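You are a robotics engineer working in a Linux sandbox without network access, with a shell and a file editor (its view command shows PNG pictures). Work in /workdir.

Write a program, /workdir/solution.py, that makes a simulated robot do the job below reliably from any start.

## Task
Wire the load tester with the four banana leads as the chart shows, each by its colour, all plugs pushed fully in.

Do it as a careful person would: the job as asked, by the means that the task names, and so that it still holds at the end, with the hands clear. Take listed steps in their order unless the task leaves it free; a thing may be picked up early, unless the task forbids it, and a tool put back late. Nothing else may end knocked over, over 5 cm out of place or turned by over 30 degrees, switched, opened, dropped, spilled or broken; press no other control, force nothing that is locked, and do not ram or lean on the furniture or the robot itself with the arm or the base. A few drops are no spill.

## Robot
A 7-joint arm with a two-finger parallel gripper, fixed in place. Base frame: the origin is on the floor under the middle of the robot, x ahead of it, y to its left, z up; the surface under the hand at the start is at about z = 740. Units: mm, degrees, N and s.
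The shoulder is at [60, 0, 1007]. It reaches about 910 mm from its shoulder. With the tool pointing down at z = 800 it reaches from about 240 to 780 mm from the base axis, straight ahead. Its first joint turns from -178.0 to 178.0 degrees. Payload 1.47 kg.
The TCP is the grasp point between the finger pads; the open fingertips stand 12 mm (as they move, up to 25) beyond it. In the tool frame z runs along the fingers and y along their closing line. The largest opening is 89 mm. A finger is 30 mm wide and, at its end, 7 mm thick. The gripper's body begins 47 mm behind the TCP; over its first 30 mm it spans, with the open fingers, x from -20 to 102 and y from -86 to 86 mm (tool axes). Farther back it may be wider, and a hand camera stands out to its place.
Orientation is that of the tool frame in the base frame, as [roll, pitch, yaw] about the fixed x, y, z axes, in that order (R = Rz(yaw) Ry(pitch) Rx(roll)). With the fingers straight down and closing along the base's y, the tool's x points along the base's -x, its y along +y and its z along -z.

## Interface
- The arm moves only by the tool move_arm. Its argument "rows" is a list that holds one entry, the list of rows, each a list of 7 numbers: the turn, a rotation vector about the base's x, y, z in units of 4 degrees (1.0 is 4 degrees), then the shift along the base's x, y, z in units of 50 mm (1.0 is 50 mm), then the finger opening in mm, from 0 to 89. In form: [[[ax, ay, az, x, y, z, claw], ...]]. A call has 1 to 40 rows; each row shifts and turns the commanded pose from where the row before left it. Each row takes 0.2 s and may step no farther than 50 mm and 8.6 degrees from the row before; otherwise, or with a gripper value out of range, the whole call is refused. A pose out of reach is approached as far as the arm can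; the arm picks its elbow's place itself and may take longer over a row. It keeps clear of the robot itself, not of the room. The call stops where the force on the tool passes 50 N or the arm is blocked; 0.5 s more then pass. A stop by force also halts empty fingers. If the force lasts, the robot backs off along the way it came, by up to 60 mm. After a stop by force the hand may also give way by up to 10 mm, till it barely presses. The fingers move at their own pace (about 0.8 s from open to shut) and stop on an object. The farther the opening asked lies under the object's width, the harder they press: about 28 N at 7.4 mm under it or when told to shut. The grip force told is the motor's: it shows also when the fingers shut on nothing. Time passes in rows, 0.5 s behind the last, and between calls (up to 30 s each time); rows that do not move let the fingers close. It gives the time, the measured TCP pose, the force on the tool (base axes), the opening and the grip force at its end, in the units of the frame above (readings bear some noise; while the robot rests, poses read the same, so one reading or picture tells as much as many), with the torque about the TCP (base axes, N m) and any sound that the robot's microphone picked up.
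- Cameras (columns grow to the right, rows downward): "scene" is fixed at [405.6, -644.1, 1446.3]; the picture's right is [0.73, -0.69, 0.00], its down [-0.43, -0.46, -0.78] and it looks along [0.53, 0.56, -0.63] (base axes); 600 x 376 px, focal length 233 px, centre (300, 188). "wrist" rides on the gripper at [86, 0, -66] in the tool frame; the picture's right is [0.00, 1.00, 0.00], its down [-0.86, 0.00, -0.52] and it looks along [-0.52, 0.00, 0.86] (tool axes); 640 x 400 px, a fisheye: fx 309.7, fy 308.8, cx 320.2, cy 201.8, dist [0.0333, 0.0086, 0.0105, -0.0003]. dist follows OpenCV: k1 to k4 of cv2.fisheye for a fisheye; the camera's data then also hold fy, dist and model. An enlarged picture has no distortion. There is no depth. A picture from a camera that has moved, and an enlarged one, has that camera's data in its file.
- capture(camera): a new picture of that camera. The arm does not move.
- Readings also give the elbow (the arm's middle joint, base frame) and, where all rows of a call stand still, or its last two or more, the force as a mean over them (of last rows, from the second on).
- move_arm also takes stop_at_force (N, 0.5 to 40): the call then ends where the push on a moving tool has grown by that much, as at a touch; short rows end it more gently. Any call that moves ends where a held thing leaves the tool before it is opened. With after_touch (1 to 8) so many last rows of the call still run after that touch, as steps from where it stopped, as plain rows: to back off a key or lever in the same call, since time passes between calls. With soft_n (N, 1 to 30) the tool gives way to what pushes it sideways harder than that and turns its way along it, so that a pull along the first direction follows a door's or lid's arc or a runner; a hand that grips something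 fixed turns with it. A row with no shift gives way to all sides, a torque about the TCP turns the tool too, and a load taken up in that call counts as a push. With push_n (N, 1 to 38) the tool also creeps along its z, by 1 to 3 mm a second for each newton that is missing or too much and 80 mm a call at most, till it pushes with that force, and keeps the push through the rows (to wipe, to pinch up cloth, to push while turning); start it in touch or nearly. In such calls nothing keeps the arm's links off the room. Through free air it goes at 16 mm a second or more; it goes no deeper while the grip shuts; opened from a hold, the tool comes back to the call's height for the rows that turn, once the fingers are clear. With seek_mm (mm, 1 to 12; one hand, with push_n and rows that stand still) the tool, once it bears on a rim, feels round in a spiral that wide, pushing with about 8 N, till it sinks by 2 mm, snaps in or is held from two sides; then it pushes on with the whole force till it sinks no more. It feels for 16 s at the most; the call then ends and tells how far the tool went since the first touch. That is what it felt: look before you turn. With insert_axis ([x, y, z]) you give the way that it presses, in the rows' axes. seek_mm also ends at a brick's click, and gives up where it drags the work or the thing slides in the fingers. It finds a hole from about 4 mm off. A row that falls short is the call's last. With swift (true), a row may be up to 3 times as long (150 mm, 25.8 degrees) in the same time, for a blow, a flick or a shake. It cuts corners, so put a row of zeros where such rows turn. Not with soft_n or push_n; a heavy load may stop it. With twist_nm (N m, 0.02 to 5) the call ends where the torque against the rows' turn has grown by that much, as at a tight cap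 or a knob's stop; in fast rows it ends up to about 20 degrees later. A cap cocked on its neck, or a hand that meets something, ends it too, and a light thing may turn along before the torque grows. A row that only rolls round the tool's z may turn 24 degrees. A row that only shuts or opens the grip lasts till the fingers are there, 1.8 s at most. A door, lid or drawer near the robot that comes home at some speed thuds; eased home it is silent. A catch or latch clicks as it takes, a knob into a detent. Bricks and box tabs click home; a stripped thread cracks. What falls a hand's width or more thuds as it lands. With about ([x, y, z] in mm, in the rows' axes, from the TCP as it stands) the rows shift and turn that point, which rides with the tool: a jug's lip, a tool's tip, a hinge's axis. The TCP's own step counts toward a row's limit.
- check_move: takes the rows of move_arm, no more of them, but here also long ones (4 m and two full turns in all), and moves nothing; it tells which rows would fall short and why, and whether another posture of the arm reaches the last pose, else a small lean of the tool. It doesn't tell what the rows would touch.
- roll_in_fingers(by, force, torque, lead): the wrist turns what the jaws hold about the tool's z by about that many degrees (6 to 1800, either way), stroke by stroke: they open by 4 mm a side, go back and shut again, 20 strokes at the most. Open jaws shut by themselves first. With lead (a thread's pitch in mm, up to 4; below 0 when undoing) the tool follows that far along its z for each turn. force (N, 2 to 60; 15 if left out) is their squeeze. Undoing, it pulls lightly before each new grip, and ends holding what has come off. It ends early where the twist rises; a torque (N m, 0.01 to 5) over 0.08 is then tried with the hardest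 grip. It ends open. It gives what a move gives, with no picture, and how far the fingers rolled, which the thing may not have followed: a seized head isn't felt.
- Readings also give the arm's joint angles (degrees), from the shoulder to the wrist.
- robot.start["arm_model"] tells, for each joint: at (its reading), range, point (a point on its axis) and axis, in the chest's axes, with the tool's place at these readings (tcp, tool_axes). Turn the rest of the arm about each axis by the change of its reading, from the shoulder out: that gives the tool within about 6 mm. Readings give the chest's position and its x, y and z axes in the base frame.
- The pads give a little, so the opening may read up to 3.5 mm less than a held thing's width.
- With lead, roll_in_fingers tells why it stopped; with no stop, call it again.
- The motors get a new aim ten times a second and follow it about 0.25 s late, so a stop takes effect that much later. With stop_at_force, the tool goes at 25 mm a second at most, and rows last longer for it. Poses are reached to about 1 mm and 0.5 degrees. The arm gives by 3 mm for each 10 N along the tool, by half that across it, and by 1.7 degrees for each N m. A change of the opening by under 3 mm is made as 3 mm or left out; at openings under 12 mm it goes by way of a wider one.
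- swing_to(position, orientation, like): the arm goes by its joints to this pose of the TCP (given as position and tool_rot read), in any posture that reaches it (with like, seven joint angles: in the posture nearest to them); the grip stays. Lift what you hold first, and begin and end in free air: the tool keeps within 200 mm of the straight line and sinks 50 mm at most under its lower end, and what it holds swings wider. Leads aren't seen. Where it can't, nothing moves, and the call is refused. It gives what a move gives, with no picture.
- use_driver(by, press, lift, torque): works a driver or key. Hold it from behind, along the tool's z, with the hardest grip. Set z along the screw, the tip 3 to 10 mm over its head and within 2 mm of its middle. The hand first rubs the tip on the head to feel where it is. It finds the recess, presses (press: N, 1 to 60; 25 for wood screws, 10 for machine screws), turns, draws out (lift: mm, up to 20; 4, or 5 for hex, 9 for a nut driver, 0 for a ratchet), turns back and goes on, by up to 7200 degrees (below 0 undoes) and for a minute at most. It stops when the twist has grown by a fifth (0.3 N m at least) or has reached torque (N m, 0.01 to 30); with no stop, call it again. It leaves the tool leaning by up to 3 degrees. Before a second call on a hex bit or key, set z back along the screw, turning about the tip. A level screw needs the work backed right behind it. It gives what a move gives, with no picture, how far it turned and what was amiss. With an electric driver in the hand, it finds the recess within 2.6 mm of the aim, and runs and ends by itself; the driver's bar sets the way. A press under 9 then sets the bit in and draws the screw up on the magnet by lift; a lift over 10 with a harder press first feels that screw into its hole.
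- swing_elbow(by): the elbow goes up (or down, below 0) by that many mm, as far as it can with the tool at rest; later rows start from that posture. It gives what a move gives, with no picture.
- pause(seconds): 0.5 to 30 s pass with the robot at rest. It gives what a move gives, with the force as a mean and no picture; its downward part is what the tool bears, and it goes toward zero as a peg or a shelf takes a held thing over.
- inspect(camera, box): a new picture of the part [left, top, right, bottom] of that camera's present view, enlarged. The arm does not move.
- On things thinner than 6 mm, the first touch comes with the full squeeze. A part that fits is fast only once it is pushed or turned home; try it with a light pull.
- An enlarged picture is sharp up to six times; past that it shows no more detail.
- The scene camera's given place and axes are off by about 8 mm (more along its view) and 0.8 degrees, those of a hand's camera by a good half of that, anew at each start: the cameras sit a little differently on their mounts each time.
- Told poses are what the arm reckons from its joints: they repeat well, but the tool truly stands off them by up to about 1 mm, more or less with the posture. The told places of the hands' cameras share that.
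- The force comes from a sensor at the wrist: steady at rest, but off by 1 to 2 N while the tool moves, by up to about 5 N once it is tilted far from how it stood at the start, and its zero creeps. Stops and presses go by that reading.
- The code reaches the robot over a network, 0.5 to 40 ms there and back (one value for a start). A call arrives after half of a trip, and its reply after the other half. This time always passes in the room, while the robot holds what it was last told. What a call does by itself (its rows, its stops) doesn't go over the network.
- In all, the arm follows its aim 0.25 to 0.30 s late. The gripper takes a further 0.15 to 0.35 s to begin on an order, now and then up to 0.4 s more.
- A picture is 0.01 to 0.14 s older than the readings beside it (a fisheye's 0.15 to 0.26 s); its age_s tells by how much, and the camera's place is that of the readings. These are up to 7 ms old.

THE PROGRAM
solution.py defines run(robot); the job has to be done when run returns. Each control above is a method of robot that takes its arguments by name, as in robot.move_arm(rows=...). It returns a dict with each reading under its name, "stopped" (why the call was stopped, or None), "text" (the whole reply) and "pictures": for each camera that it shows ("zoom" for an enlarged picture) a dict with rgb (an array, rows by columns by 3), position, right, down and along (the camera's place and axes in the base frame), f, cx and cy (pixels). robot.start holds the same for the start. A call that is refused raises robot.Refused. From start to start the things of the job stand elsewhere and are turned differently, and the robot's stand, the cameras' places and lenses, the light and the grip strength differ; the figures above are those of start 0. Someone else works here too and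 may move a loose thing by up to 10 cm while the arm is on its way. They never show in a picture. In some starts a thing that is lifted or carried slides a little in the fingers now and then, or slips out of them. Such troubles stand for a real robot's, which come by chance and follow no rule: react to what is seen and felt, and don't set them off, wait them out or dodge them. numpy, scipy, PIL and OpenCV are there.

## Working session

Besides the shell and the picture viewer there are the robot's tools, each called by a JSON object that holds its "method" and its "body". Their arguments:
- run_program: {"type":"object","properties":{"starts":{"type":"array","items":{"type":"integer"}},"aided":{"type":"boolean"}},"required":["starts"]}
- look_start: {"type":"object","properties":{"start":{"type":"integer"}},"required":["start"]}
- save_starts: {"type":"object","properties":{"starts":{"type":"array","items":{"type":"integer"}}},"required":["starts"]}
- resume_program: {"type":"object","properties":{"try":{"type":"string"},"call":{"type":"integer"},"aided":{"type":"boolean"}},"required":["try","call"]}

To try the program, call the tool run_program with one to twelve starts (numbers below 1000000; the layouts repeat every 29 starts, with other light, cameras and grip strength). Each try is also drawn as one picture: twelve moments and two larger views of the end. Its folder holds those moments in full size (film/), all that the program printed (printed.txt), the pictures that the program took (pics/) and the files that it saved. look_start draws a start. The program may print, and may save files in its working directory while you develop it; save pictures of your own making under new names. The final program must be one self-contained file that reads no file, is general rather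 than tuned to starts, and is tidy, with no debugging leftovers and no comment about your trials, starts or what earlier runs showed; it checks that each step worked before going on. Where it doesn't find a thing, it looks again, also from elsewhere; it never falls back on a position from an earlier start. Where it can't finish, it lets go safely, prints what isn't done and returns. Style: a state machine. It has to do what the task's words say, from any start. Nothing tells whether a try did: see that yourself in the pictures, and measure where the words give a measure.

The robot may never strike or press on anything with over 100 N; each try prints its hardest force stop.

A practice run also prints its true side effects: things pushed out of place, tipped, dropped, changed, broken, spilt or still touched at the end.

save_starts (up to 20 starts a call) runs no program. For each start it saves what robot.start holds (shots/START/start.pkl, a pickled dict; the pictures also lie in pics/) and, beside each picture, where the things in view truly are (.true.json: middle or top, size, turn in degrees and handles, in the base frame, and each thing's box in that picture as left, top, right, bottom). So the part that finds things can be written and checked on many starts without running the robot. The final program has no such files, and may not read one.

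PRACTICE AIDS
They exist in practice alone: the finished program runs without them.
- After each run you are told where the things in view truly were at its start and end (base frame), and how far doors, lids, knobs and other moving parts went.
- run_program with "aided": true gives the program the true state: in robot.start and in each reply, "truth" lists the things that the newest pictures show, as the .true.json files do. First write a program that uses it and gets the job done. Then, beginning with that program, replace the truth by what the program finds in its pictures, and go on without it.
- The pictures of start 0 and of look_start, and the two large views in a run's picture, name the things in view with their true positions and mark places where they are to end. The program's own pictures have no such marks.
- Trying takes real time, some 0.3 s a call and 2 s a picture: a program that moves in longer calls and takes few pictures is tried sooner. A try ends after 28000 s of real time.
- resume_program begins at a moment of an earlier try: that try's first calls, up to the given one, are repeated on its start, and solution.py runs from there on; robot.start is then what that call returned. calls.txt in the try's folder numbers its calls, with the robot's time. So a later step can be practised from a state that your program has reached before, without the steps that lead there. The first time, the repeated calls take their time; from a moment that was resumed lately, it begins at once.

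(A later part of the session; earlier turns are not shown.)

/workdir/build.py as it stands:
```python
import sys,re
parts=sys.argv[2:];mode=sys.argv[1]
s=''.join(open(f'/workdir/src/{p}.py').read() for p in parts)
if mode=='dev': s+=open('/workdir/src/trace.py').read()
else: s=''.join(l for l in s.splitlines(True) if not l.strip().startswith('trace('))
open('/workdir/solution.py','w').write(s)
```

```bash
cd /workdir && cat b.sh && wc -l src/*.py && cat src/a_base.py
```

```text
cd /workdir; python3 build.py ${1:-dev} a_base b_tester c_plugs d_held e_plan f_job && python3 -c "import solution"
  227 src/a_base.py
  154 src/b_tester.py
  152 src/c_plugs.py
   66 src/d_held.py
   72 src/e_plan.py
  465 src/f_job.py
    5 src/trace.py
   30 src/x_gather.py
 1171 total
"""Wire the load tester with the four banana leads as its chart shows.

Lengths are in mm, angles in degrees, forces in N. The tester's frame has its origin on the floor under the
middle of the front panel; u points into the panel, v along it to the left, z up.
"""
import itertools
from collections import Counter
from dataclasses import dataclass
from functools import lru_cache

import cv2
import numpy as np
from scipy import ndimage
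from scipy.optimize import least_squares, minimize
from scipy.spatial.transform import Rotation

UP = np.array([0.0, 0.0, 1.0])
COLOURS = ("red", "yellow", "blue", "black")

# The tester: four modules in a row with two sockets each.
TABLE_Z = 740.0
SOCKET_HEIGHT = 40.0
TESTER_HEIGHT = 92.0
MODULE_V = (172.5, 57.5, -57.5, -172.5)
SOCKET_V = (202.5, 142.5, 87.5, 27.5, -27.5, -87.5, -142.5, -202.5)
RED_SOCKETS = (1, 2, 5, 7)

# A plug, along its axis from its middle.
PLUG_RADIUS = 6.0
PIN_TIP, BODY_FRONT, BODY_REAR, BOOT_END = 28.5, 11.0, -20.0, -28.0
CABLE_LENGTH = 400.0

# The hand.
FINGER_REACH = 25.4      # from the TCP to the tips of the nearly shut fingers
FINGER_HALF_WIDTH = 15.0
HAND_OUTLINE = np.array([[22.0, 60.0], [22.0, -60.0], [-106.0, 60.0], [-106.0, -60.0]])
READY_OPENING = 20.0
GRASP_AT = -9.5          # where along a plug the fingers take it


# ---------------------------------------------------------------- geometry

def turn(axis, degrees):
    return Rotation.from_euler(axis, degrees, degrees=True).as_matrix()


def turn_by(vector):
    return Rotation.from_rotvec(np.radians(vector)).as_matrix()


def turn_between(start, goal):
    """The rotation vector that takes one orientation to another."""
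    return np.degrees(Rotation.from_matrix(goal @ start.T).as_rotvec())


def hand_axes(heading, lean=0.0):
    """Fingers down and leaning forward, with the hand's camera behind them."""
    return turn("z", heading) @ turn("y", -lean) @ np.diag([-1.0, 1.0, -1.0])


def wrap(degrees):
    return (degrees + 180.0) % 360.0 - 180.0


def ramp(value, low, high):
    return np.clip((value - low) / (high - low), 0.0, 1.0)


def direction(degrees):
    return np.array([np.cos(np.radians(degrees)), np.sin(np.radians(degrees))])


class Tester:
    """Where the tester stands; converts between its frame and the base frame."""

    def __init__(self, x, y, heading, table=TABLE_Z):
        self.origin = np.array([x, y, 0.0])
        self.heading = heading
        self.table = table
        self.axes = turn("z", heading)

    def world(self, u, v, z):
        return self.origin + np.stack(np.broadcast_arrays(u, v, z), -1) @ self.axes.T

    def local(self, point):
        return (point - self.origin) @ self.axes

    def socket(self, index):
        return self.world(0.0, SOCKET_V[index], self.table + SOCKET_HEIGHT)


class View:
    """A picture with its camera. `mount` corrects the told camera: a turn and a shift in its own axes."""

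    def __init__(self, picture, mount=np.zeros(6), on_hand=True):
        self.picture = picture
        self.on_hand = on_hand
        self.rgb = picture["rgb"]
        told = np.array([picture["right"], picture["down"], picture["along"]], float).T
        self.axes = told @ turn_by(mount[:3])
        self.place = np.array(picture["position"], float) + told @ mount[3:]
        self.focal = np.array([picture["f"], picture.get("fy", picture["f"])])
        self.centre = np.array([picture["cx"], picture["cy"]])
        self.fisheye = picture.get("model") == "fisheye"

    def pixels(self, points):
        seen = (points - self.place) @ self.axes
        flat, depth = seen[..., :2], seen[..., 2:]
        if self.fisheye:
            radius = np.maximum(np.linalg.norm(flat, axis=-1, keepdims=True), 1e-9)
            angle = np.arctan2(radius, depth)
            bent = angle * np.polyval([*self.picture["dist"][::-1], 1.0], angle ** 2)
            return flat / radius * bent * self.focal + self.centre
        return flat / np.maximum(depth, 1e-6) * self.focal + self.centre

    def shows(self, points):
        """Whether points are inside the picture and clear of the nearly shut fingers."""
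        seen = (points - self.place) @ self.axes
        size = np.array(self.rgb.shape[1::-1])
        pixels = self.pixels(points)
        inside = (seen[..., 2] > 20) & ((pixels > 0) & (pixels < size - 1)).all(-1)
        if self.on_hand:
            below = seen[..., 1] - 0.11 * seen[..., 2]
            inside &= (below < 0) | (np.abs(seen[..., 0]) > 0.2 * seen[..., 2] + 0.7 * below)
        return inside

    def sample(self, points, image=None):
        """The picture's colours (or those of an image made from it) at a grid of points in the room."""
        image = self.rgb.astype(np.float32) if image is None else image
        return cv2.remap(image, self.pixels(points).astype(np.float32), None, cv2.INTER_LINEAR)


# ---------------------------------------------------------------- the arm

class Kinematics:
    """The arm's own model, used to choose a posture in which the wrist can turn freely at the tester."""

    def __init__(self, start):
        model = start["arm_model"]
        chest = np.array(start["chest position"])
        self.zero = np.array(model["at"])
        self.axis = np.array(model["axis"]) / np.linalg.norm(model["axis"], axis=1)[:, None]
        self.point = np.array(model["point"]) + chest
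        self.tcp = np.array(model["tcp"]) + chest
        self.tool = np.array(model["tool_axes"]).T
        self.limits = np.array(model["range"]) + [5.0, -5.0]

    def forward(self, joints):
        axes, shift = np.eye(3), np.zeros(3)
        for step, point in zip(turn_by(self.axis * (joints - self.zero)[:, None]), self.point):
            shift = shift + axes @ (point - step @ point)
            axes = axes @ step
        return axes @ self.tcp + shift, axes @ self.tool

    def posture(self, position, axes):
        """Joint angles for a pose, with the elbow up and the last joint on its positive side, and their miss."""
        def miss(joints):
            place, turned = self.forward(joints)
            return np.r_[place - position, 5 * turn_between(axes, turned),
                         0.01 * joints[2], 0.002 * (joints[6] - 90)]
        guess = [np.degrees(np.arctan2(position[1], position[0] - self.point[1, 0])), 25, 0, 100, 0, 50, 130]
        low, high = self.limits.T.copy()
        low[3] = 15.0
        fit = least_squares(miss, np.clip(guess, low + 1, high - 1), bounds=(low, high), max_nfev=60)
        return fit.x, np.linalg.norm(fit.fun[:6])


class Arm:
    """Moves to absolute poses by keeping track of the commanded one."""

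    def __init__(self, robot):
        self.robot = robot
        self.opening = min(89.0, robot.start["grip_width"])
        self.mount = np.zeros(6)
        self.take(robot.start)
        self.aim, self.aim_axes = self.position, self.axes

    def take(self, reply):
        self.position = np.array(reply["position"], float)
        self.axes = turn("xyz", reply["tool_rot"])
        self.force = np.array(reply.get("mean force", reply["force"]), float)
        self.width = reply["grip_width"]
        self.joints = np.array(reply["joint angles"], float)
        self.stopped = reply.get("stopped")
        self.snapped = any(line.startswith("heard") and ("snap" in line or "click" in line)
                           for line in reply.get("text", "").splitlines())

    def move(self, position=None, axes=None, opening=None, step=30.0, rest=0, **options):
        """A straight move followed by `rest` still rows. Returns whether it ran to its end."""
        position = self.aim if position is None else position
        axes = self.aim_axes if axes is None else axes
        self.opening = self.opening if opening is None else opening
        shift, swing = position - self.aim, turn_between(self.aim_axes, axes)
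        count = int(np.ceil(np.clip(max(np.linalg.norm(shift) / step, np.linalg.norm(swing) / 7), 1, 40 - rest)))
        row = [*map(float, swing / count / 4), *map(float, shift / count / 50), float(self.opening)]
        self.take(self.robot.move_arm(rows=[[row] * count + [[0.0] * 6 + row[6:]] * rest], **options))
        if self.stopped or "push_n" in options:
            self.aim, self.aim_axes = self.position, self.axes
        else:
            self.aim, self.aim_axes = position, axes
        trace("   move", position.round(1), "err", (self.position - position).round(1), turn_between(axes, self.axes).round(1), "F", self.force, "w", self.width, "J", self.joints[[2, 5, 6]], (self.stopped or "")[:70], "SNAP" * self.snapped)
        return not self.stopped

    def settle(self, position, axes):
        """Moves to a pose and trims the command until the arm reads that pose."""
        self.move(position, axes, step=15, rest=1)
        for _ in range(3):
            if self.stopped or np.linalg.norm(position - self.position) < 0.45:
                break
            self.move(self.aim + 0.8 * (position - self.position),
                      turn_by(0.8 * turn_between(self.axes, axes)) @ self.aim_axes, rest=1)

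    def swing(self, position, axes, joints):
        orientation = Rotation.from_matrix(axes).as_euler("xyz", degrees=True)
        self.take(self.robot.swing_to(position=position.tolist(), orientation=orientation.tolist(),
                                      like=joints.tolist()))
        self.aim, self.aim_axes = (self.position, self.axes) if self.stopped else (position, axes)

    def raise_elbow(self):
        self.take(self.robot.swing_elbow(by=300))
        trace("ELBOW", self.joints, self.position)

    def look(self, box=None):
        """A picture of the hand's camera, or an enlarged part of it."""
        if box is None:
            return View(self.robot.capture(camera="wrist")["pictures"]["wrist"], self.mount)
        return View(self.robot.inspect(camera="wrist", box=box)["pictures"]["zoom"], self.mount)
```

```bash
cd /workdir && cat src/b_tester.py src/c_plugs.py
```

```text
# ---------------------------------------------------------------- seeing the tester and its chart

def module_colours(view):
    """How blue, white, grey and green each pixel is, like the modules from left to right."""
    level = np.log(cv2.GaussianBlur(view.rgb.astype(np.float32), (0, 0), 0.8) + 4)
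    tint = level - level.mean(2, keepdims=True)
    tint -= np.median(tint.reshape(-1, 3), 0)
    light = level.mean(2) - np.percentile(level.mean(2), 75)
    red, green, blue = np.moveaxis(tint, 2, 0)
    plain = ramp(np.linalg.norm(tint, axis=2), 0.3, 0.2)
    return np.dstack([ramp(blue - red, 0.3, 0.55) * ramp(blue - green, 0.1, 0.2),
                      plain * ramp(light, -0.15, 0.05),
                      plain * ramp(light, -0.3, -0.5) * ramp(light, -1.5, -1.2),
                      ramp(green - red, 0.15, 0.3) * ramp(green - blue, 0.1, 0.2)]).astype(np.float32)


def tester_guesses(views, cell=6.0):
    """Rough places of the row of coloured modules, the likeliest first."""
    x, y = np.meshgrid(np.arange(-600, 1150, cell), np.arange(-1100, 1100, cell))
    tops = np.dstack([x, y, np.full_like(x, TABLE_Z + TESTER_HEIGHT)])
    colours, count = np.zeros((*x.shape, 4), np.float32), np.zeros(x.shape, np.float32)
    for view in views:
        shown = view.shows(tops)
        if view.on_hand:
            fingers = (view.rgb.max(2) < 50) & (np.arange(len(view.rgb)) > view.centre[1] + 30)[:, None]
            fingers = ndimage.binary_dilation(ndimage.binary_opening(fingers, np.ones((9, 9))), iterations=3)
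            shown &= view.sample(tops, fingers.astype(np.float32)) < 0.5
        colours += view.sample(tops, module_colours(view)) * shown[..., None]
        count += shown
    colours /= np.maximum(count, 1)[..., None]
    dy, dx = np.mgrid[-41:42, -41:42] * cell
    bearing = np.degrees(np.arctan2(y, x))
    found = []
    for heading in np.arange(-180.0, 180.0, 4.0):
        cos, sin = direction(heading)
        score = (np.abs(wrap(bearing - heading)) < 75).astype(np.float32)
        for k, middle in enumerate(MODULE_V):
            top = (np.abs(dy * cos - dx * sin - middle) < 56) & (np.abs(dx * cos + dy * sin - 40) < 40)
            score *= 0.05 + cv2.filter2D(colours[..., k], -1, top / top.sum(), borderType=cv2.BORDER_CONSTANT)
        best = np.unravel_index(score.argmax(), score.shape)
        found.append((score[best], Tester(x[best], y[best], heading)))
    guesses = []
    for _, tester in sorted(found, key=lambda item: -item[0]):
        if all(np.linalg.norm(tester.origin - other.origin) > 80 or abs(wrap(tester.heading - other.heading)) > 25
               for other in guesses):
            guesses.append(tester)
    return guesses


def match_red_sockets(view, rough):
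    """The tester placed so that its four red sockets fall on red dots of the picture, or None."""
    level = np.log(view.rgb.astype(np.float32) + 8)
    redness = level[..., 0] - level[..., 1:].max(2)
    dots = cv2.GaussianBlur(redness, (0, 0), 3) - cv2.GaussianBlur(redness, (0, 0), 9)
    du, dv = np.meshgrid(np.arange(-50, 51, 2.0), np.arange(-50, 51, 2.0))
    best, found = 0.12, None
    for heading in rough.heading + np.arange(-10, 10.1, 0.5):
        tester = Tester(*rough.origin[:2], heading)
        seen = np.array([view.sample(tester.world(du, dv + SOCKET_V[i], TABLE_Z + SOCKET_HEIGHT), dots)
                         for i in RED_SOCKETS])
        score = np.maximum(seen, 0).prod(0) ** 0.25
        at = np.unravel_index(score.argmax(), score.shape)
        if score[at] > best:
            best, found = score[at], Tester(*tester.world(du[at], dv[at], 0.0)[:2], heading)
    trace("red sockets", best)
    return found


def find_socket(view, tester, guess, reach, radius=11.0):
    """The middle of the rings on the panel near `guess`, and how round they are (0 to 1)."""
    cell = radius / 36
    span = np.arange(-int((reach + radius) / cell), int((reach + radius) / cell) + 1) * cell
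    patch = view.sample(guess + span[None, :, None] * tester.axes[:, 1] + span[:, None, None] * UP)
    patch -= patch.mean((0, 1))
    rings = np.hypot(*np.mgrid[-36:37, -36:37]) / 2

    def total(image, kernel):
        return cv2.filter2D(image, -1, kernel.astype(np.float32))[36:-36, 36:-36]

    weights = [np.maximum(0, 1 - np.abs(rings - k)) for k in range(18)]
    disc = sum(weights)
    level = (total(patch, disc) ** 2).sum(2) / disc.sum()
    by_rings = sum((total(patch, ring) ** 2).sum(2) / ring.sum() for ring in weights) - level
    roundness = by_rings / (total(patch ** 2, disc).sum(2) - level + 30 * disc.sum())
    row, column = np.unravel_index(roundness.argmax(), roundness.shape)
    if not (0 < row < len(roundness) - 1 and 0 < column < len(roundness) - 1):
        return guess, 0.0

    def peak(line, i):
        return span[36 + i] + cell * (line[i - 1] - line[i + 1]) / (2 * (line[i - 1] - 2 * line[i] + line[i + 1]))

    middle = guess + peak(roundness[row], column) * tester.axes[:, 1] + peak(roundness[:, column], row) * UP
    return middle, float(roundness[row, column])


def sight_sockets(view, tester, reach):
    """(picture, socket, pixel) for each socket that the view shows clearly."""
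    sightings = []
    for index in range(len(SOCKET_V)):
        guess = tester.socket(index)
        if view.shows(guess + 12 * np.vstack([np.eye(3), -np.eye(3)])).all():
            middle, roundness = find_socket(view, tester, guess, reach)
            trace("  socket", index, tester.local(middle).round(1), round(roundness, 2))
            if roundness > 0.4:
                sightings.append((view.picture, index, view.pixels(middle)))
    return sightings


def adjust(sightings, tester):
    """Fits the tester's place and the camera's mount to all sightings; also gives the usual miss in pixels."""
    def misses(values):
        placed = Tester(*values[:4])
        errors = [View(picture, values[4:]).pixels(placed.socket(index)) - pixel
                  for picture, index, pixel in sightings]
        return np.r_[np.ravel(errors) / 0.5, (values[3] - TABLE_Z) / 3, values[4:7] / 0.5, values[7:] / 4]
    guess = np.r_[tester.origin[:2], tester.heading, tester.table, np.zeros(6)]
    fit = least_squares(misses, guess, loss="soft_l1", f_scale=2.0)
    return Tester(*fit.x[:4]), fit.x[4:], 0.5 * np.median(np.abs(fit.fun[:-7]))


def colour_shares(relative):
    """How much each pixel looks like each lead, from its colour relative to a neutral background."""
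    level = np.log(relative + 0.04)
    red, green, blue = np.moveaxis(level, -1, 0)
    shares = {"red": ramp(red - green, 0.45, 0.85),
              "yellow": ramp(green - blue, 0.5, 0.85) * ramp(red - green, 0.6, 0.4),
              "blue": ramp(blue - red, 0.5, 0.85) * ramp(blue - green, 0.2, 0.4)}
    shares["black"] = ramp(relative.max(-1), 0.58, 0.42) * (1 - np.maximum.reduce(list(shares.values())))
    return shares


def read_wiring(view, tester):
    """The lead colour of each socket, or None. Each wire drops from its terminal, so a line across all
    eight of them meets the colours in the order of the sockets."""
    v, rise = np.meshgrid(np.arange(290, -290, -0.5), np.arange(100, 250, 1.0))
    board = view.sample(tester.world(80 + 0.55 * rise, v, tester.table + rise))
    paper = np.percentile(board[:, 300:-300].reshape(-1, 3), 70, axis=0)
    relative = board / paper
    shares = np.array([colour_shares(relative)[colour] for colour in COLOURS])
    readings = Counter()
    for row in range(len(board)):
        marks, _ = ndimage.label(relative[row].min(1) < 0.62)
        wires = []
        for (span,) in ndimage.find_objects(marks):
            share = shares[:, row, span].mean(1)
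            if 5 <= span.stop - span.start <= 20 and share.max() > 0.3:
                wires.append(COLOURS[share.argmax()])
        if sorted(wires) == sorted(COLOURS * 2):
            readings[tuple(wires)] += 1
    trace("chart", readings)
    wiring, rows = (readings.most_common(1) or [(None, 0)])[0]
    return wiring if rows >= 4 and rows > 0.7 * sum(readings.values()) else None


# ---------------------------------------------------------------- seeing the leads

@dataclass
class Plug:
    """A plug on the table: its middle (u, v) and where its pin points, 0 being at the panel."""
    colour: str
    place: np.ndarray
    angle: float
    score: float

    def point(self, along, across=0.0):
        return self.place + along * direction(self.angle) + across * direction(self.angle + 90)

    def distance(self, points):
        """How near points come to the stretch of the plug that the fingers need."""
        along, across = offsets(points, self.point(GRASP_AT), self.angle)
        return np.hypot(np.maximum(np.abs(along) - FINGER_HALF_WIDTH + 10, 0), across).min(initial=np.inf)


def offsets(points, place, angle):
    return (points - place) @ direction(angle), (points - place) @ direction(angle + 90)


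def count_within(points, place, angle, half_length, half_width):
    along, across = offsets(points, place, angle)
    return np.count_nonzero((np.abs(along) < half_length) & (np.abs(across) < half_width))


def strip(along, across):
    """Sample points of a rectangle beside a plug's axis and of its mirror image."""
    grid = np.stack(np.meshgrid(np.linspace(*along), np.linspace(*across)), -1).reshape(-1, 2)
    return np.vstack([grid, grid * [1, -1]])


class TableMap:
    """The leads as seen from straight above, drawn at a height over the table."""

    BODY = strip((-18, 9, 10), (1.3, 4.2, 2))
    BOOT = strip((-27, -22, 3), (0.6, 1.6, 2))
    FLANKS = strip((-28, 12, 11), (8.5, 10.5, 2))
    AHEAD = strip((16, 24, 4), (1.3, 4.2, 2))
    CABLE = strip((-22, -6, 9), (0.3, 1.0, 2))
    BESIDE_CABLE = strip((-22, -6, 9), (5.0, 7.0, 2))
    RIM = np.vstack([strip((-19, 10, 20), (4.4, 5.6, 3)), strip((7.5, 11, 6), (0.5, 4, 4)),
                     strip((-20, -16.5, 6), (4.6, 5.6, 3))])
    HALO = np.vstack([strip((-19, 10, 20), (6.4, 7.6, 3)), strip((12.5, 16, 6), (0.5, 4, 4)),
                      strip((-25, -21.5, 6), (4.6, 5.6, 3))])

    def __init__(self, view, tester, low, high, cell, height=PLUG_RADIUS):
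        self.low, self.cell = np.array(low, float), cell
        self.camera = tester.local(view.place) - (tester.table + height) * UP
        u, v = np.meshgrid(*(np.arange(a, b, cell) for a, b in zip(low, high)), indexing="ij")
        points = tester.world(u, v, tester.table + height)
        self.shown = view.shows(points) & ((u < -8) | (np.abs(v) > 240))
        self.rgb = view.sample(points) + 1
        mat = np.median(self.rgb[self.shown], axis=0) if self.shown.any() else np.full(3, 128.0)
        light = np.where(self.shown, (self.rgb / mat).mean(2), 1.0).astype(np.float32)
        small = cv2.resize(light, None, fx=cell / 4, fy=cell / 4, interpolation=cv2.INTER_AREA)
        around = cv2.resize(ndimage.percentile_filter(small, 65, size=11), light.shape[::-1])
        along_panel = cv2.resize(ndimage.percentile_filter(small, 65, size=(1, 21)), light.shape[::-1])
        light = np.where(u > -40, np.minimum(around, along_panel), around)
        shares = colour_shares(self.rgb / mat / np.clip(light, 0.4, 1.5)[..., None])
        self.leads = {colour: self.thin_parts(share * self.shown) for colour, share in shares.items()}

    def thin_parts(self, share):
        """Drops specks and things far too broad for a lead."""
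        broad = ndimage.uniform_filter(share, int(36 / self.cell), mode="nearest") > 0.8
        blobs, _ = ndimage.label(share > 0.3)
        keep = np.bincount(blobs.ravel()) * self.cell ** 2 > 20
        return share * keep[blobs] * ~ndimage.maximum_filter(broad, int(44 / self.cell))

    def read(self, image, places):
        return ndimage.map_coordinates(image, np.moveaxis((places - self.low) / self.cell, -1, 0), order=1)

    def cover(self, image, shape, poses):
        """The mean of an image over a shape laid at each pose (u, v, angle)."""
        cos, sin = direction(poses[..., 2:])
        return self.read(image, np.stack([poses[..., :1] + shape[:, 0] * cos - shape[:, 1] * sin,
                                          poses[..., 1:2] + shape[:, 0] * sin + shape[:, 1] * cos], -1)).mean(-1)

    def others(self, colour):
        return np.clip(sum(self.leads.values()) - self.leads[colour], 0, 1)

    def plugs(self, colour):
        """Everything that looks like a lying plug of this colour, the clearest first."""
        own = self.leads[colour]
        filled = np.maximum(own, 0.6 * self.others(colour))
        thick = cv2.GaussianBlur(own, (0, 0), 4 / self.cell)
        peaks = np.argwhere((thick > 0.55) & (thick == ndimage.maximum_filter(thick, size=int(9 / self.cell))))
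        angle, slide, side = np.meshgrid(np.arange(-180, 180, 6.0), np.arange(-10, 20, 2.0), [-2.0, 0.0, 2.0])
        shifts = np.moveaxis(slide * direction(angle) + side * direction(angle + 90), 0, -1)
        found = []
        for peak in peaks[np.argsort(-thick[tuple(peaks.T)])]:
            seed = self.low + peak * self.cell
            poses = np.concatenate([seed + shifts, angle[..., None]], -1).reshape(-1, 3)
            score = (self.cover(filled, self.BODY, poses) - 0.5 * self.cover(own, self.FLANKS, poses)
                     + 0.2 * (self.cover(filled, self.BOOT, poses) - 1) - 0.25 * self.cover(own, self.AHEAD, poses))
            best = poses[score.argmax()]
            plug = Plug(colour, best[:2], best[2], score.max())
            bends = np.array([[*plug.point(BOOT_END + 3), plug.angle + bend] for bend in range(-45, 46, 5)])
            cable = (self.cover(filled, self.CABLE, bends) - self.cover(own, self.BESIDE_CABLE, bends)).max()
            hidden = 1 - self.cover(self.shown.astype(float), self.FLANKS, best)
            plug.score -= 0.3 * ramp(cable, 0.6, 0.1) + 0.5 * hidden
            found.append(plug)
        plugs = []
        for plug in sorted(found, key=lambda plug: -plug.score):
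            if plug.score > 0.5 and all(np.linalg.norm(plug.point(-4.5) - kept.point(-4.5)) > 11 for kept in plugs):
                plugs.append(plug)
        return plugs

    def refine(self, plug):
        """The plug's pose fitted to its outline."""
        outline = cv2.GaussianBlur(self.leads[plug.colour], (0, 0), 0.5 / self.cell)
        start = np.r_[plug.place, plug.angle]
        fit = minimize(lambda pose: self.cover(outline, self.HALO, pose) - self.cover(outline, self.RIM, pose),
                       start, method="Nelder-Mead",
                       options={"initial_simplex": np.vstack([start, start + np.diag([1.0, 1.0, 3.0])]),
                                "xatol": 0.02, "fatol": 1e-4})
        return Plug(plug.colour, fit.x[:2], wrap(fit.x[2]), plug.score)

    def obstacles(self, colour, plug, raised):
        """Where the lead of a colour may be, leaving out `plug` itself. Its height is not seen, so each dot gives
        several places along its line of sight; a `raised` lead hangs from a socket."""
        dots = self.low + self.cell * np.argwhere(self.leads[colour] > 0.5)
        along, across = offsets(dots, plug.place, plug.angle)
        beside = (along > -45) & (along < 17) & (np.abs(across) < 11.5)
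        if colour == plug.colour:
            dots = dots[~beside]
        elif colour == "black":
            dots = dots[~(beside & ((np.abs(across) > 4) | (along < BODY_REAR) | (along > BODY_FRONT)))]
        lowest = np.interp(dots[:, :1], [-130, -50], [-4, 25 if raised else -4])
        highest = np.interp(dots[:, :1], [-230, -90], [6, 36 if raised else 6])
        return np.vstack([dots - (dots - self.camera[:2]) * height / self.camera[2]
                          for height in np.linspace(lowest, highest, 3)])

    def seat_gap(self, colour, socket):
        """How far the plug in a socket stands out, from where its shoulder is; None if no plug is there."""
        middles = SOCKET_V[socket] + np.arange(-4, 4.1, 0.25)
        poses = np.c_[np.full_like(middles, -22.0), middles, np.zeros_like(middles)]
        own = self.leads[colour]
        body = self.cover(own, strip((-6, 6, 7), (2.5, 5.5, 4)), poses)
        middle = middles[np.argmax(body - self.cover(own, strip((-6, 6, 7), (6.5, 9.5, 4)), poses))]
        if body.max() < 0.4:
            return None
        gaps = np.arange(-3, 18, 0.25)
        poses = np.c_[BODY_REAR - BODY_FRONT - gaps, np.full_like(gaps, middle), np.zeros_like(gaps)]
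        step = (self.cover(own, strip((0.25, 6, 12), (4.3, 5.1, 3)), poses)
                - self.cover(own, strip((-6, -0.25, 12), (4.3, 5.1, 3)), poses))
        trace("seat", socket, colour, "body", body.max().round(2), "side", middle - SOCKET_V[socket], "gap", gaps[step.argmax()], "step", step.max().round(2))
        return gaps[step.argmax()]
```

```bash
cd /workdir && cat src/d_held.py src/e_plan.py src/trace.py
```

```text
# ---------------------------------------------------------------- seeing the plug in the fingers

def plug_edges():
    """Edges of a plug that show from above and behind, as points (along, across, up) just inside and outside."""
    inner, outer, weights = [], [], []

    def add(along, radius, around, weight, axial=0.0):
        along, radius, around = np.broadcast_arrays(along, radius, np.radians(around))
        for side in (-1, 1):
            for points, grow in ((inner, -0.35), (outer, 0.35)):
                reach = radius + grow
                points.extend(np.c_[along + grow * axial, side * reach * np.sin(around), reach * np.cos(around)])
            weights.extend([weight / len(along) / 2] * len(along))

    add(np.linspace(21.5, 25.5, 4), 2.0, 90.0, 1.0)
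    add(np.array([28.2, 28.1, 27.3]), np.array([0.9, 1.0, 1.5]), np.array([15.0, 50.0, 65.0]), 1.5, axial=1.0)
    add(10.3, PLUG_RADIUS, np.linspace(8, 56, 5), 2.0)
    add(-19.0, PLUG_RADIUS, np.linspace(8, 56, 5), 1.0)
    add(-19.3, 5.8, np.linspace(122, 138, 3), 1.0)
    add(np.linspace(-27.5, -25, 3), np.linspace(2.7, 3.1, 3), 100.0, 0.7)
    add(BOOT_END, 2.55, np.linspace(112, 128, 2), 0.5)
    return np.array(inner), np.array(outer), np.array(weights) / sum(weights)


@dataclass
class Hold:
    """A plug in the fingers: its middle and its axes (along, across, up) in the tool frame."""
    middle: np.ndarray
    axes: np.ndarray

    def tip(self):
        return self.middle + PIN_TIP * self.axes[:, 0]

    def moved(self, slide, side, pitch):
        """The hold after the plug slid along its axis and tipped its pin up about the fingers' middle."""
        pivot = self.middle - self.axes[:, 0] * self.middle[0] / self.axes[0, 0]
        axes = self.axes @ turn("y", -pitch)
        return Hold(pivot + axes @ (self.axes.T @ (self.middle - pivot) + [slide, side, 0.0]), axes)


def fit_hold(view, position, axes, expected):
    """How the plug sits in the fingers, and how well its edges were seen (0 to 1)."""
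    inner, outer, weights = plug_edges()
    image = cv2.GaussianBlur(np.sqrt(view.rgb.astype(np.float32)), (0, 0), 1.5)

    def clarity(changes):
        holds = [expected.moved(*change) for change in changes]
        middles = position + np.array([hold.middle for hold in holds]) @ axes.T
        frames = np.array([hold.axes.T for hold in holds]) @ axes.T
        inside, outside = (view.sample(middles[:, None] + points @ frames, image) for points in (inner, outer))
        return np.tanh(np.linalg.norm(inside - outside, axis=2) / 2.5) @ weights

    def merit(changes):
        changes = np.atleast_2d(changes)
        return clarity(changes) - 0.005 * np.abs(changes[:, 0]) - 0.004 * np.abs(changes[:, 2])

    grid = np.array(list(itertools.product(np.arange(-12, 12.1, 0.75), np.arange(-2.5, 2.6, 0.5),
                                           np.arange(-15, 15.1, 1.5))))
    start = grid[merit(grid).argmax()]
    fit = minimize(lambda change: -merit(change)[0], start, method="Nelder-Mead",
                   options={"initial_simplex": np.vstack([start, start + np.diag([0.5, 0.3, 1.0])]),
                            "xatol": 0.03, "fatol": 1e-4})
    trace("hold slide/side/pitch", fit.x.round(2), clarity([fit.x])[0].round(2))
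    return expected.moved(*fit.x), clarity([fit.x])[0]


# ---------------------------------------------------------------- planning

def cable_course(ends):
    """The likely course of a cable between its ends, each a place and the way in which the cable leaves it."""
    (start, out), (end, back) = ends if len(ends) == 2 else ends * 2
    t = np.linspace(0, 1, 80)[:, None]
    for reach in np.arange(60, 330, 15):
        course = ((1 - t) ** 3 * start + 3 * t * (1 - t) ** 2 * (start + reach * out)
                  + 3 * t ** 2 * (1 - t) * (end + reach * back) + t ** 3 * end)
        if np.linalg.norm(np.diff(course, axis=0), axis=1).sum() > 0.95 * CABLE_LENGTH:
            break
    return course


def next_move(loose, wiring, filled, clearances, failures):
    """The (plug, socket) to do first, in the order that buries and drags the fewest loose plugs.
    `clearances` gives for each plug how near each lead now lies to it."""
    def socket_end(socket):
        return np.array([BOOT_END - BODY_FRONT, SOCKET_V[socket]]), direction(180)

    @lru_cache(None)
    def course(colour, moves):
        sockets = [s for s in filled if wiring[s] == colour] + list(dict(moves).values())
        lying = [plug for i, plug in enumerate(loose) if plug.colour == colour and i not in dict(moves)]
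        return cable_course([socket_end(s) for s in sockets]
                            + [(plug.point(BOOT_END), -direction(plug.angle)) for plug in lying])

    @lru_cache(None)
    def burial(i, colour, moves):
        if not moves:
            return ramp(clearances[i][colour], 30, 14)
        return ramp(loose[i].distance(course(colour, moves)[:60 if colour == loose[i].colour else None]), 34, 14)

    @lru_cache(None)
    def effort(i, socket, own_moves):
        place = socket_end(socket)[0]
        drag = sum(1.5 * ramp(np.linalg.norm(plug.place - place), 180, 330) for k, plug in enumerate(loose)
                   if k != i and plug.colour == loose[i].colour and not own_moves)
        return drag + 0.3 * (np.linalg.norm(loose[i].place - place) / 300) ** 2

    @lru_cache(None)
    def best(moves):
        by_colour = {colour: frozenset(m for m in moves if wiring[m[1]] == colour) for colour in COLOURS}
        options = []
        for i, socket in itertools.product(range(len(loose)), range(len(wiring))):
            colour = loose[i].colour
            if wiring[socket] == colour and socket not in filled and not any(i == k or socket == s for k, s in moves):
                cost = sum(burial(i, *lead) for lead in by_colour.items()) + effort(i, socket, by_colour[colour])
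                cost += 0.0 if moves else 0.4 * failures[colour]
                options.append((cost + best(moves | {(i, socket)})[0], [(i, socket)] + best(moves | {(i, socket)})[1]))
        return min(options, default=(0.0, []))

    cost, moves = best(frozenset())
    trace("plan", round(cost, 2), [(loose[i].colour, int(loose[i].place[1]), s) for i, s in moves])
    return loose[moves[0][0]], moves[0][1]


def landing_offset(obstacles, place, angle, room, variant):
    """Where beside a buried plug the shut fingers can come down, to sweep the cables off it from there."""
    options = []
    for along, across in itertools.product(np.arange(-48, 49, 12), np.arange(-36, 37, 4)):
        offset = along * direction(angle) + across * direction(angle + 90)
        if room(place + offset):
            hits = count_within(obstacles, place + offset, angle, FINGER_HALF_WIDTH + 3, 10)
            options.append((30 * np.log1p(hits) + np.hypot(along, across) - 0.2 * along, tuple(offset)))
    distinct = []
    for _, offset in sorted(options):
        if all(np.linalg.norm(np.subtract(offset, other)) > 20 for other in distinct):
            distinct.append(offset)
    return np.array(distinct[variant % min(3, len(distinct))] if distinct else (0.0, 0.0))


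def trace(*items):
    with open("log.txt", "a") as log:
        print(*items, file=log)
```

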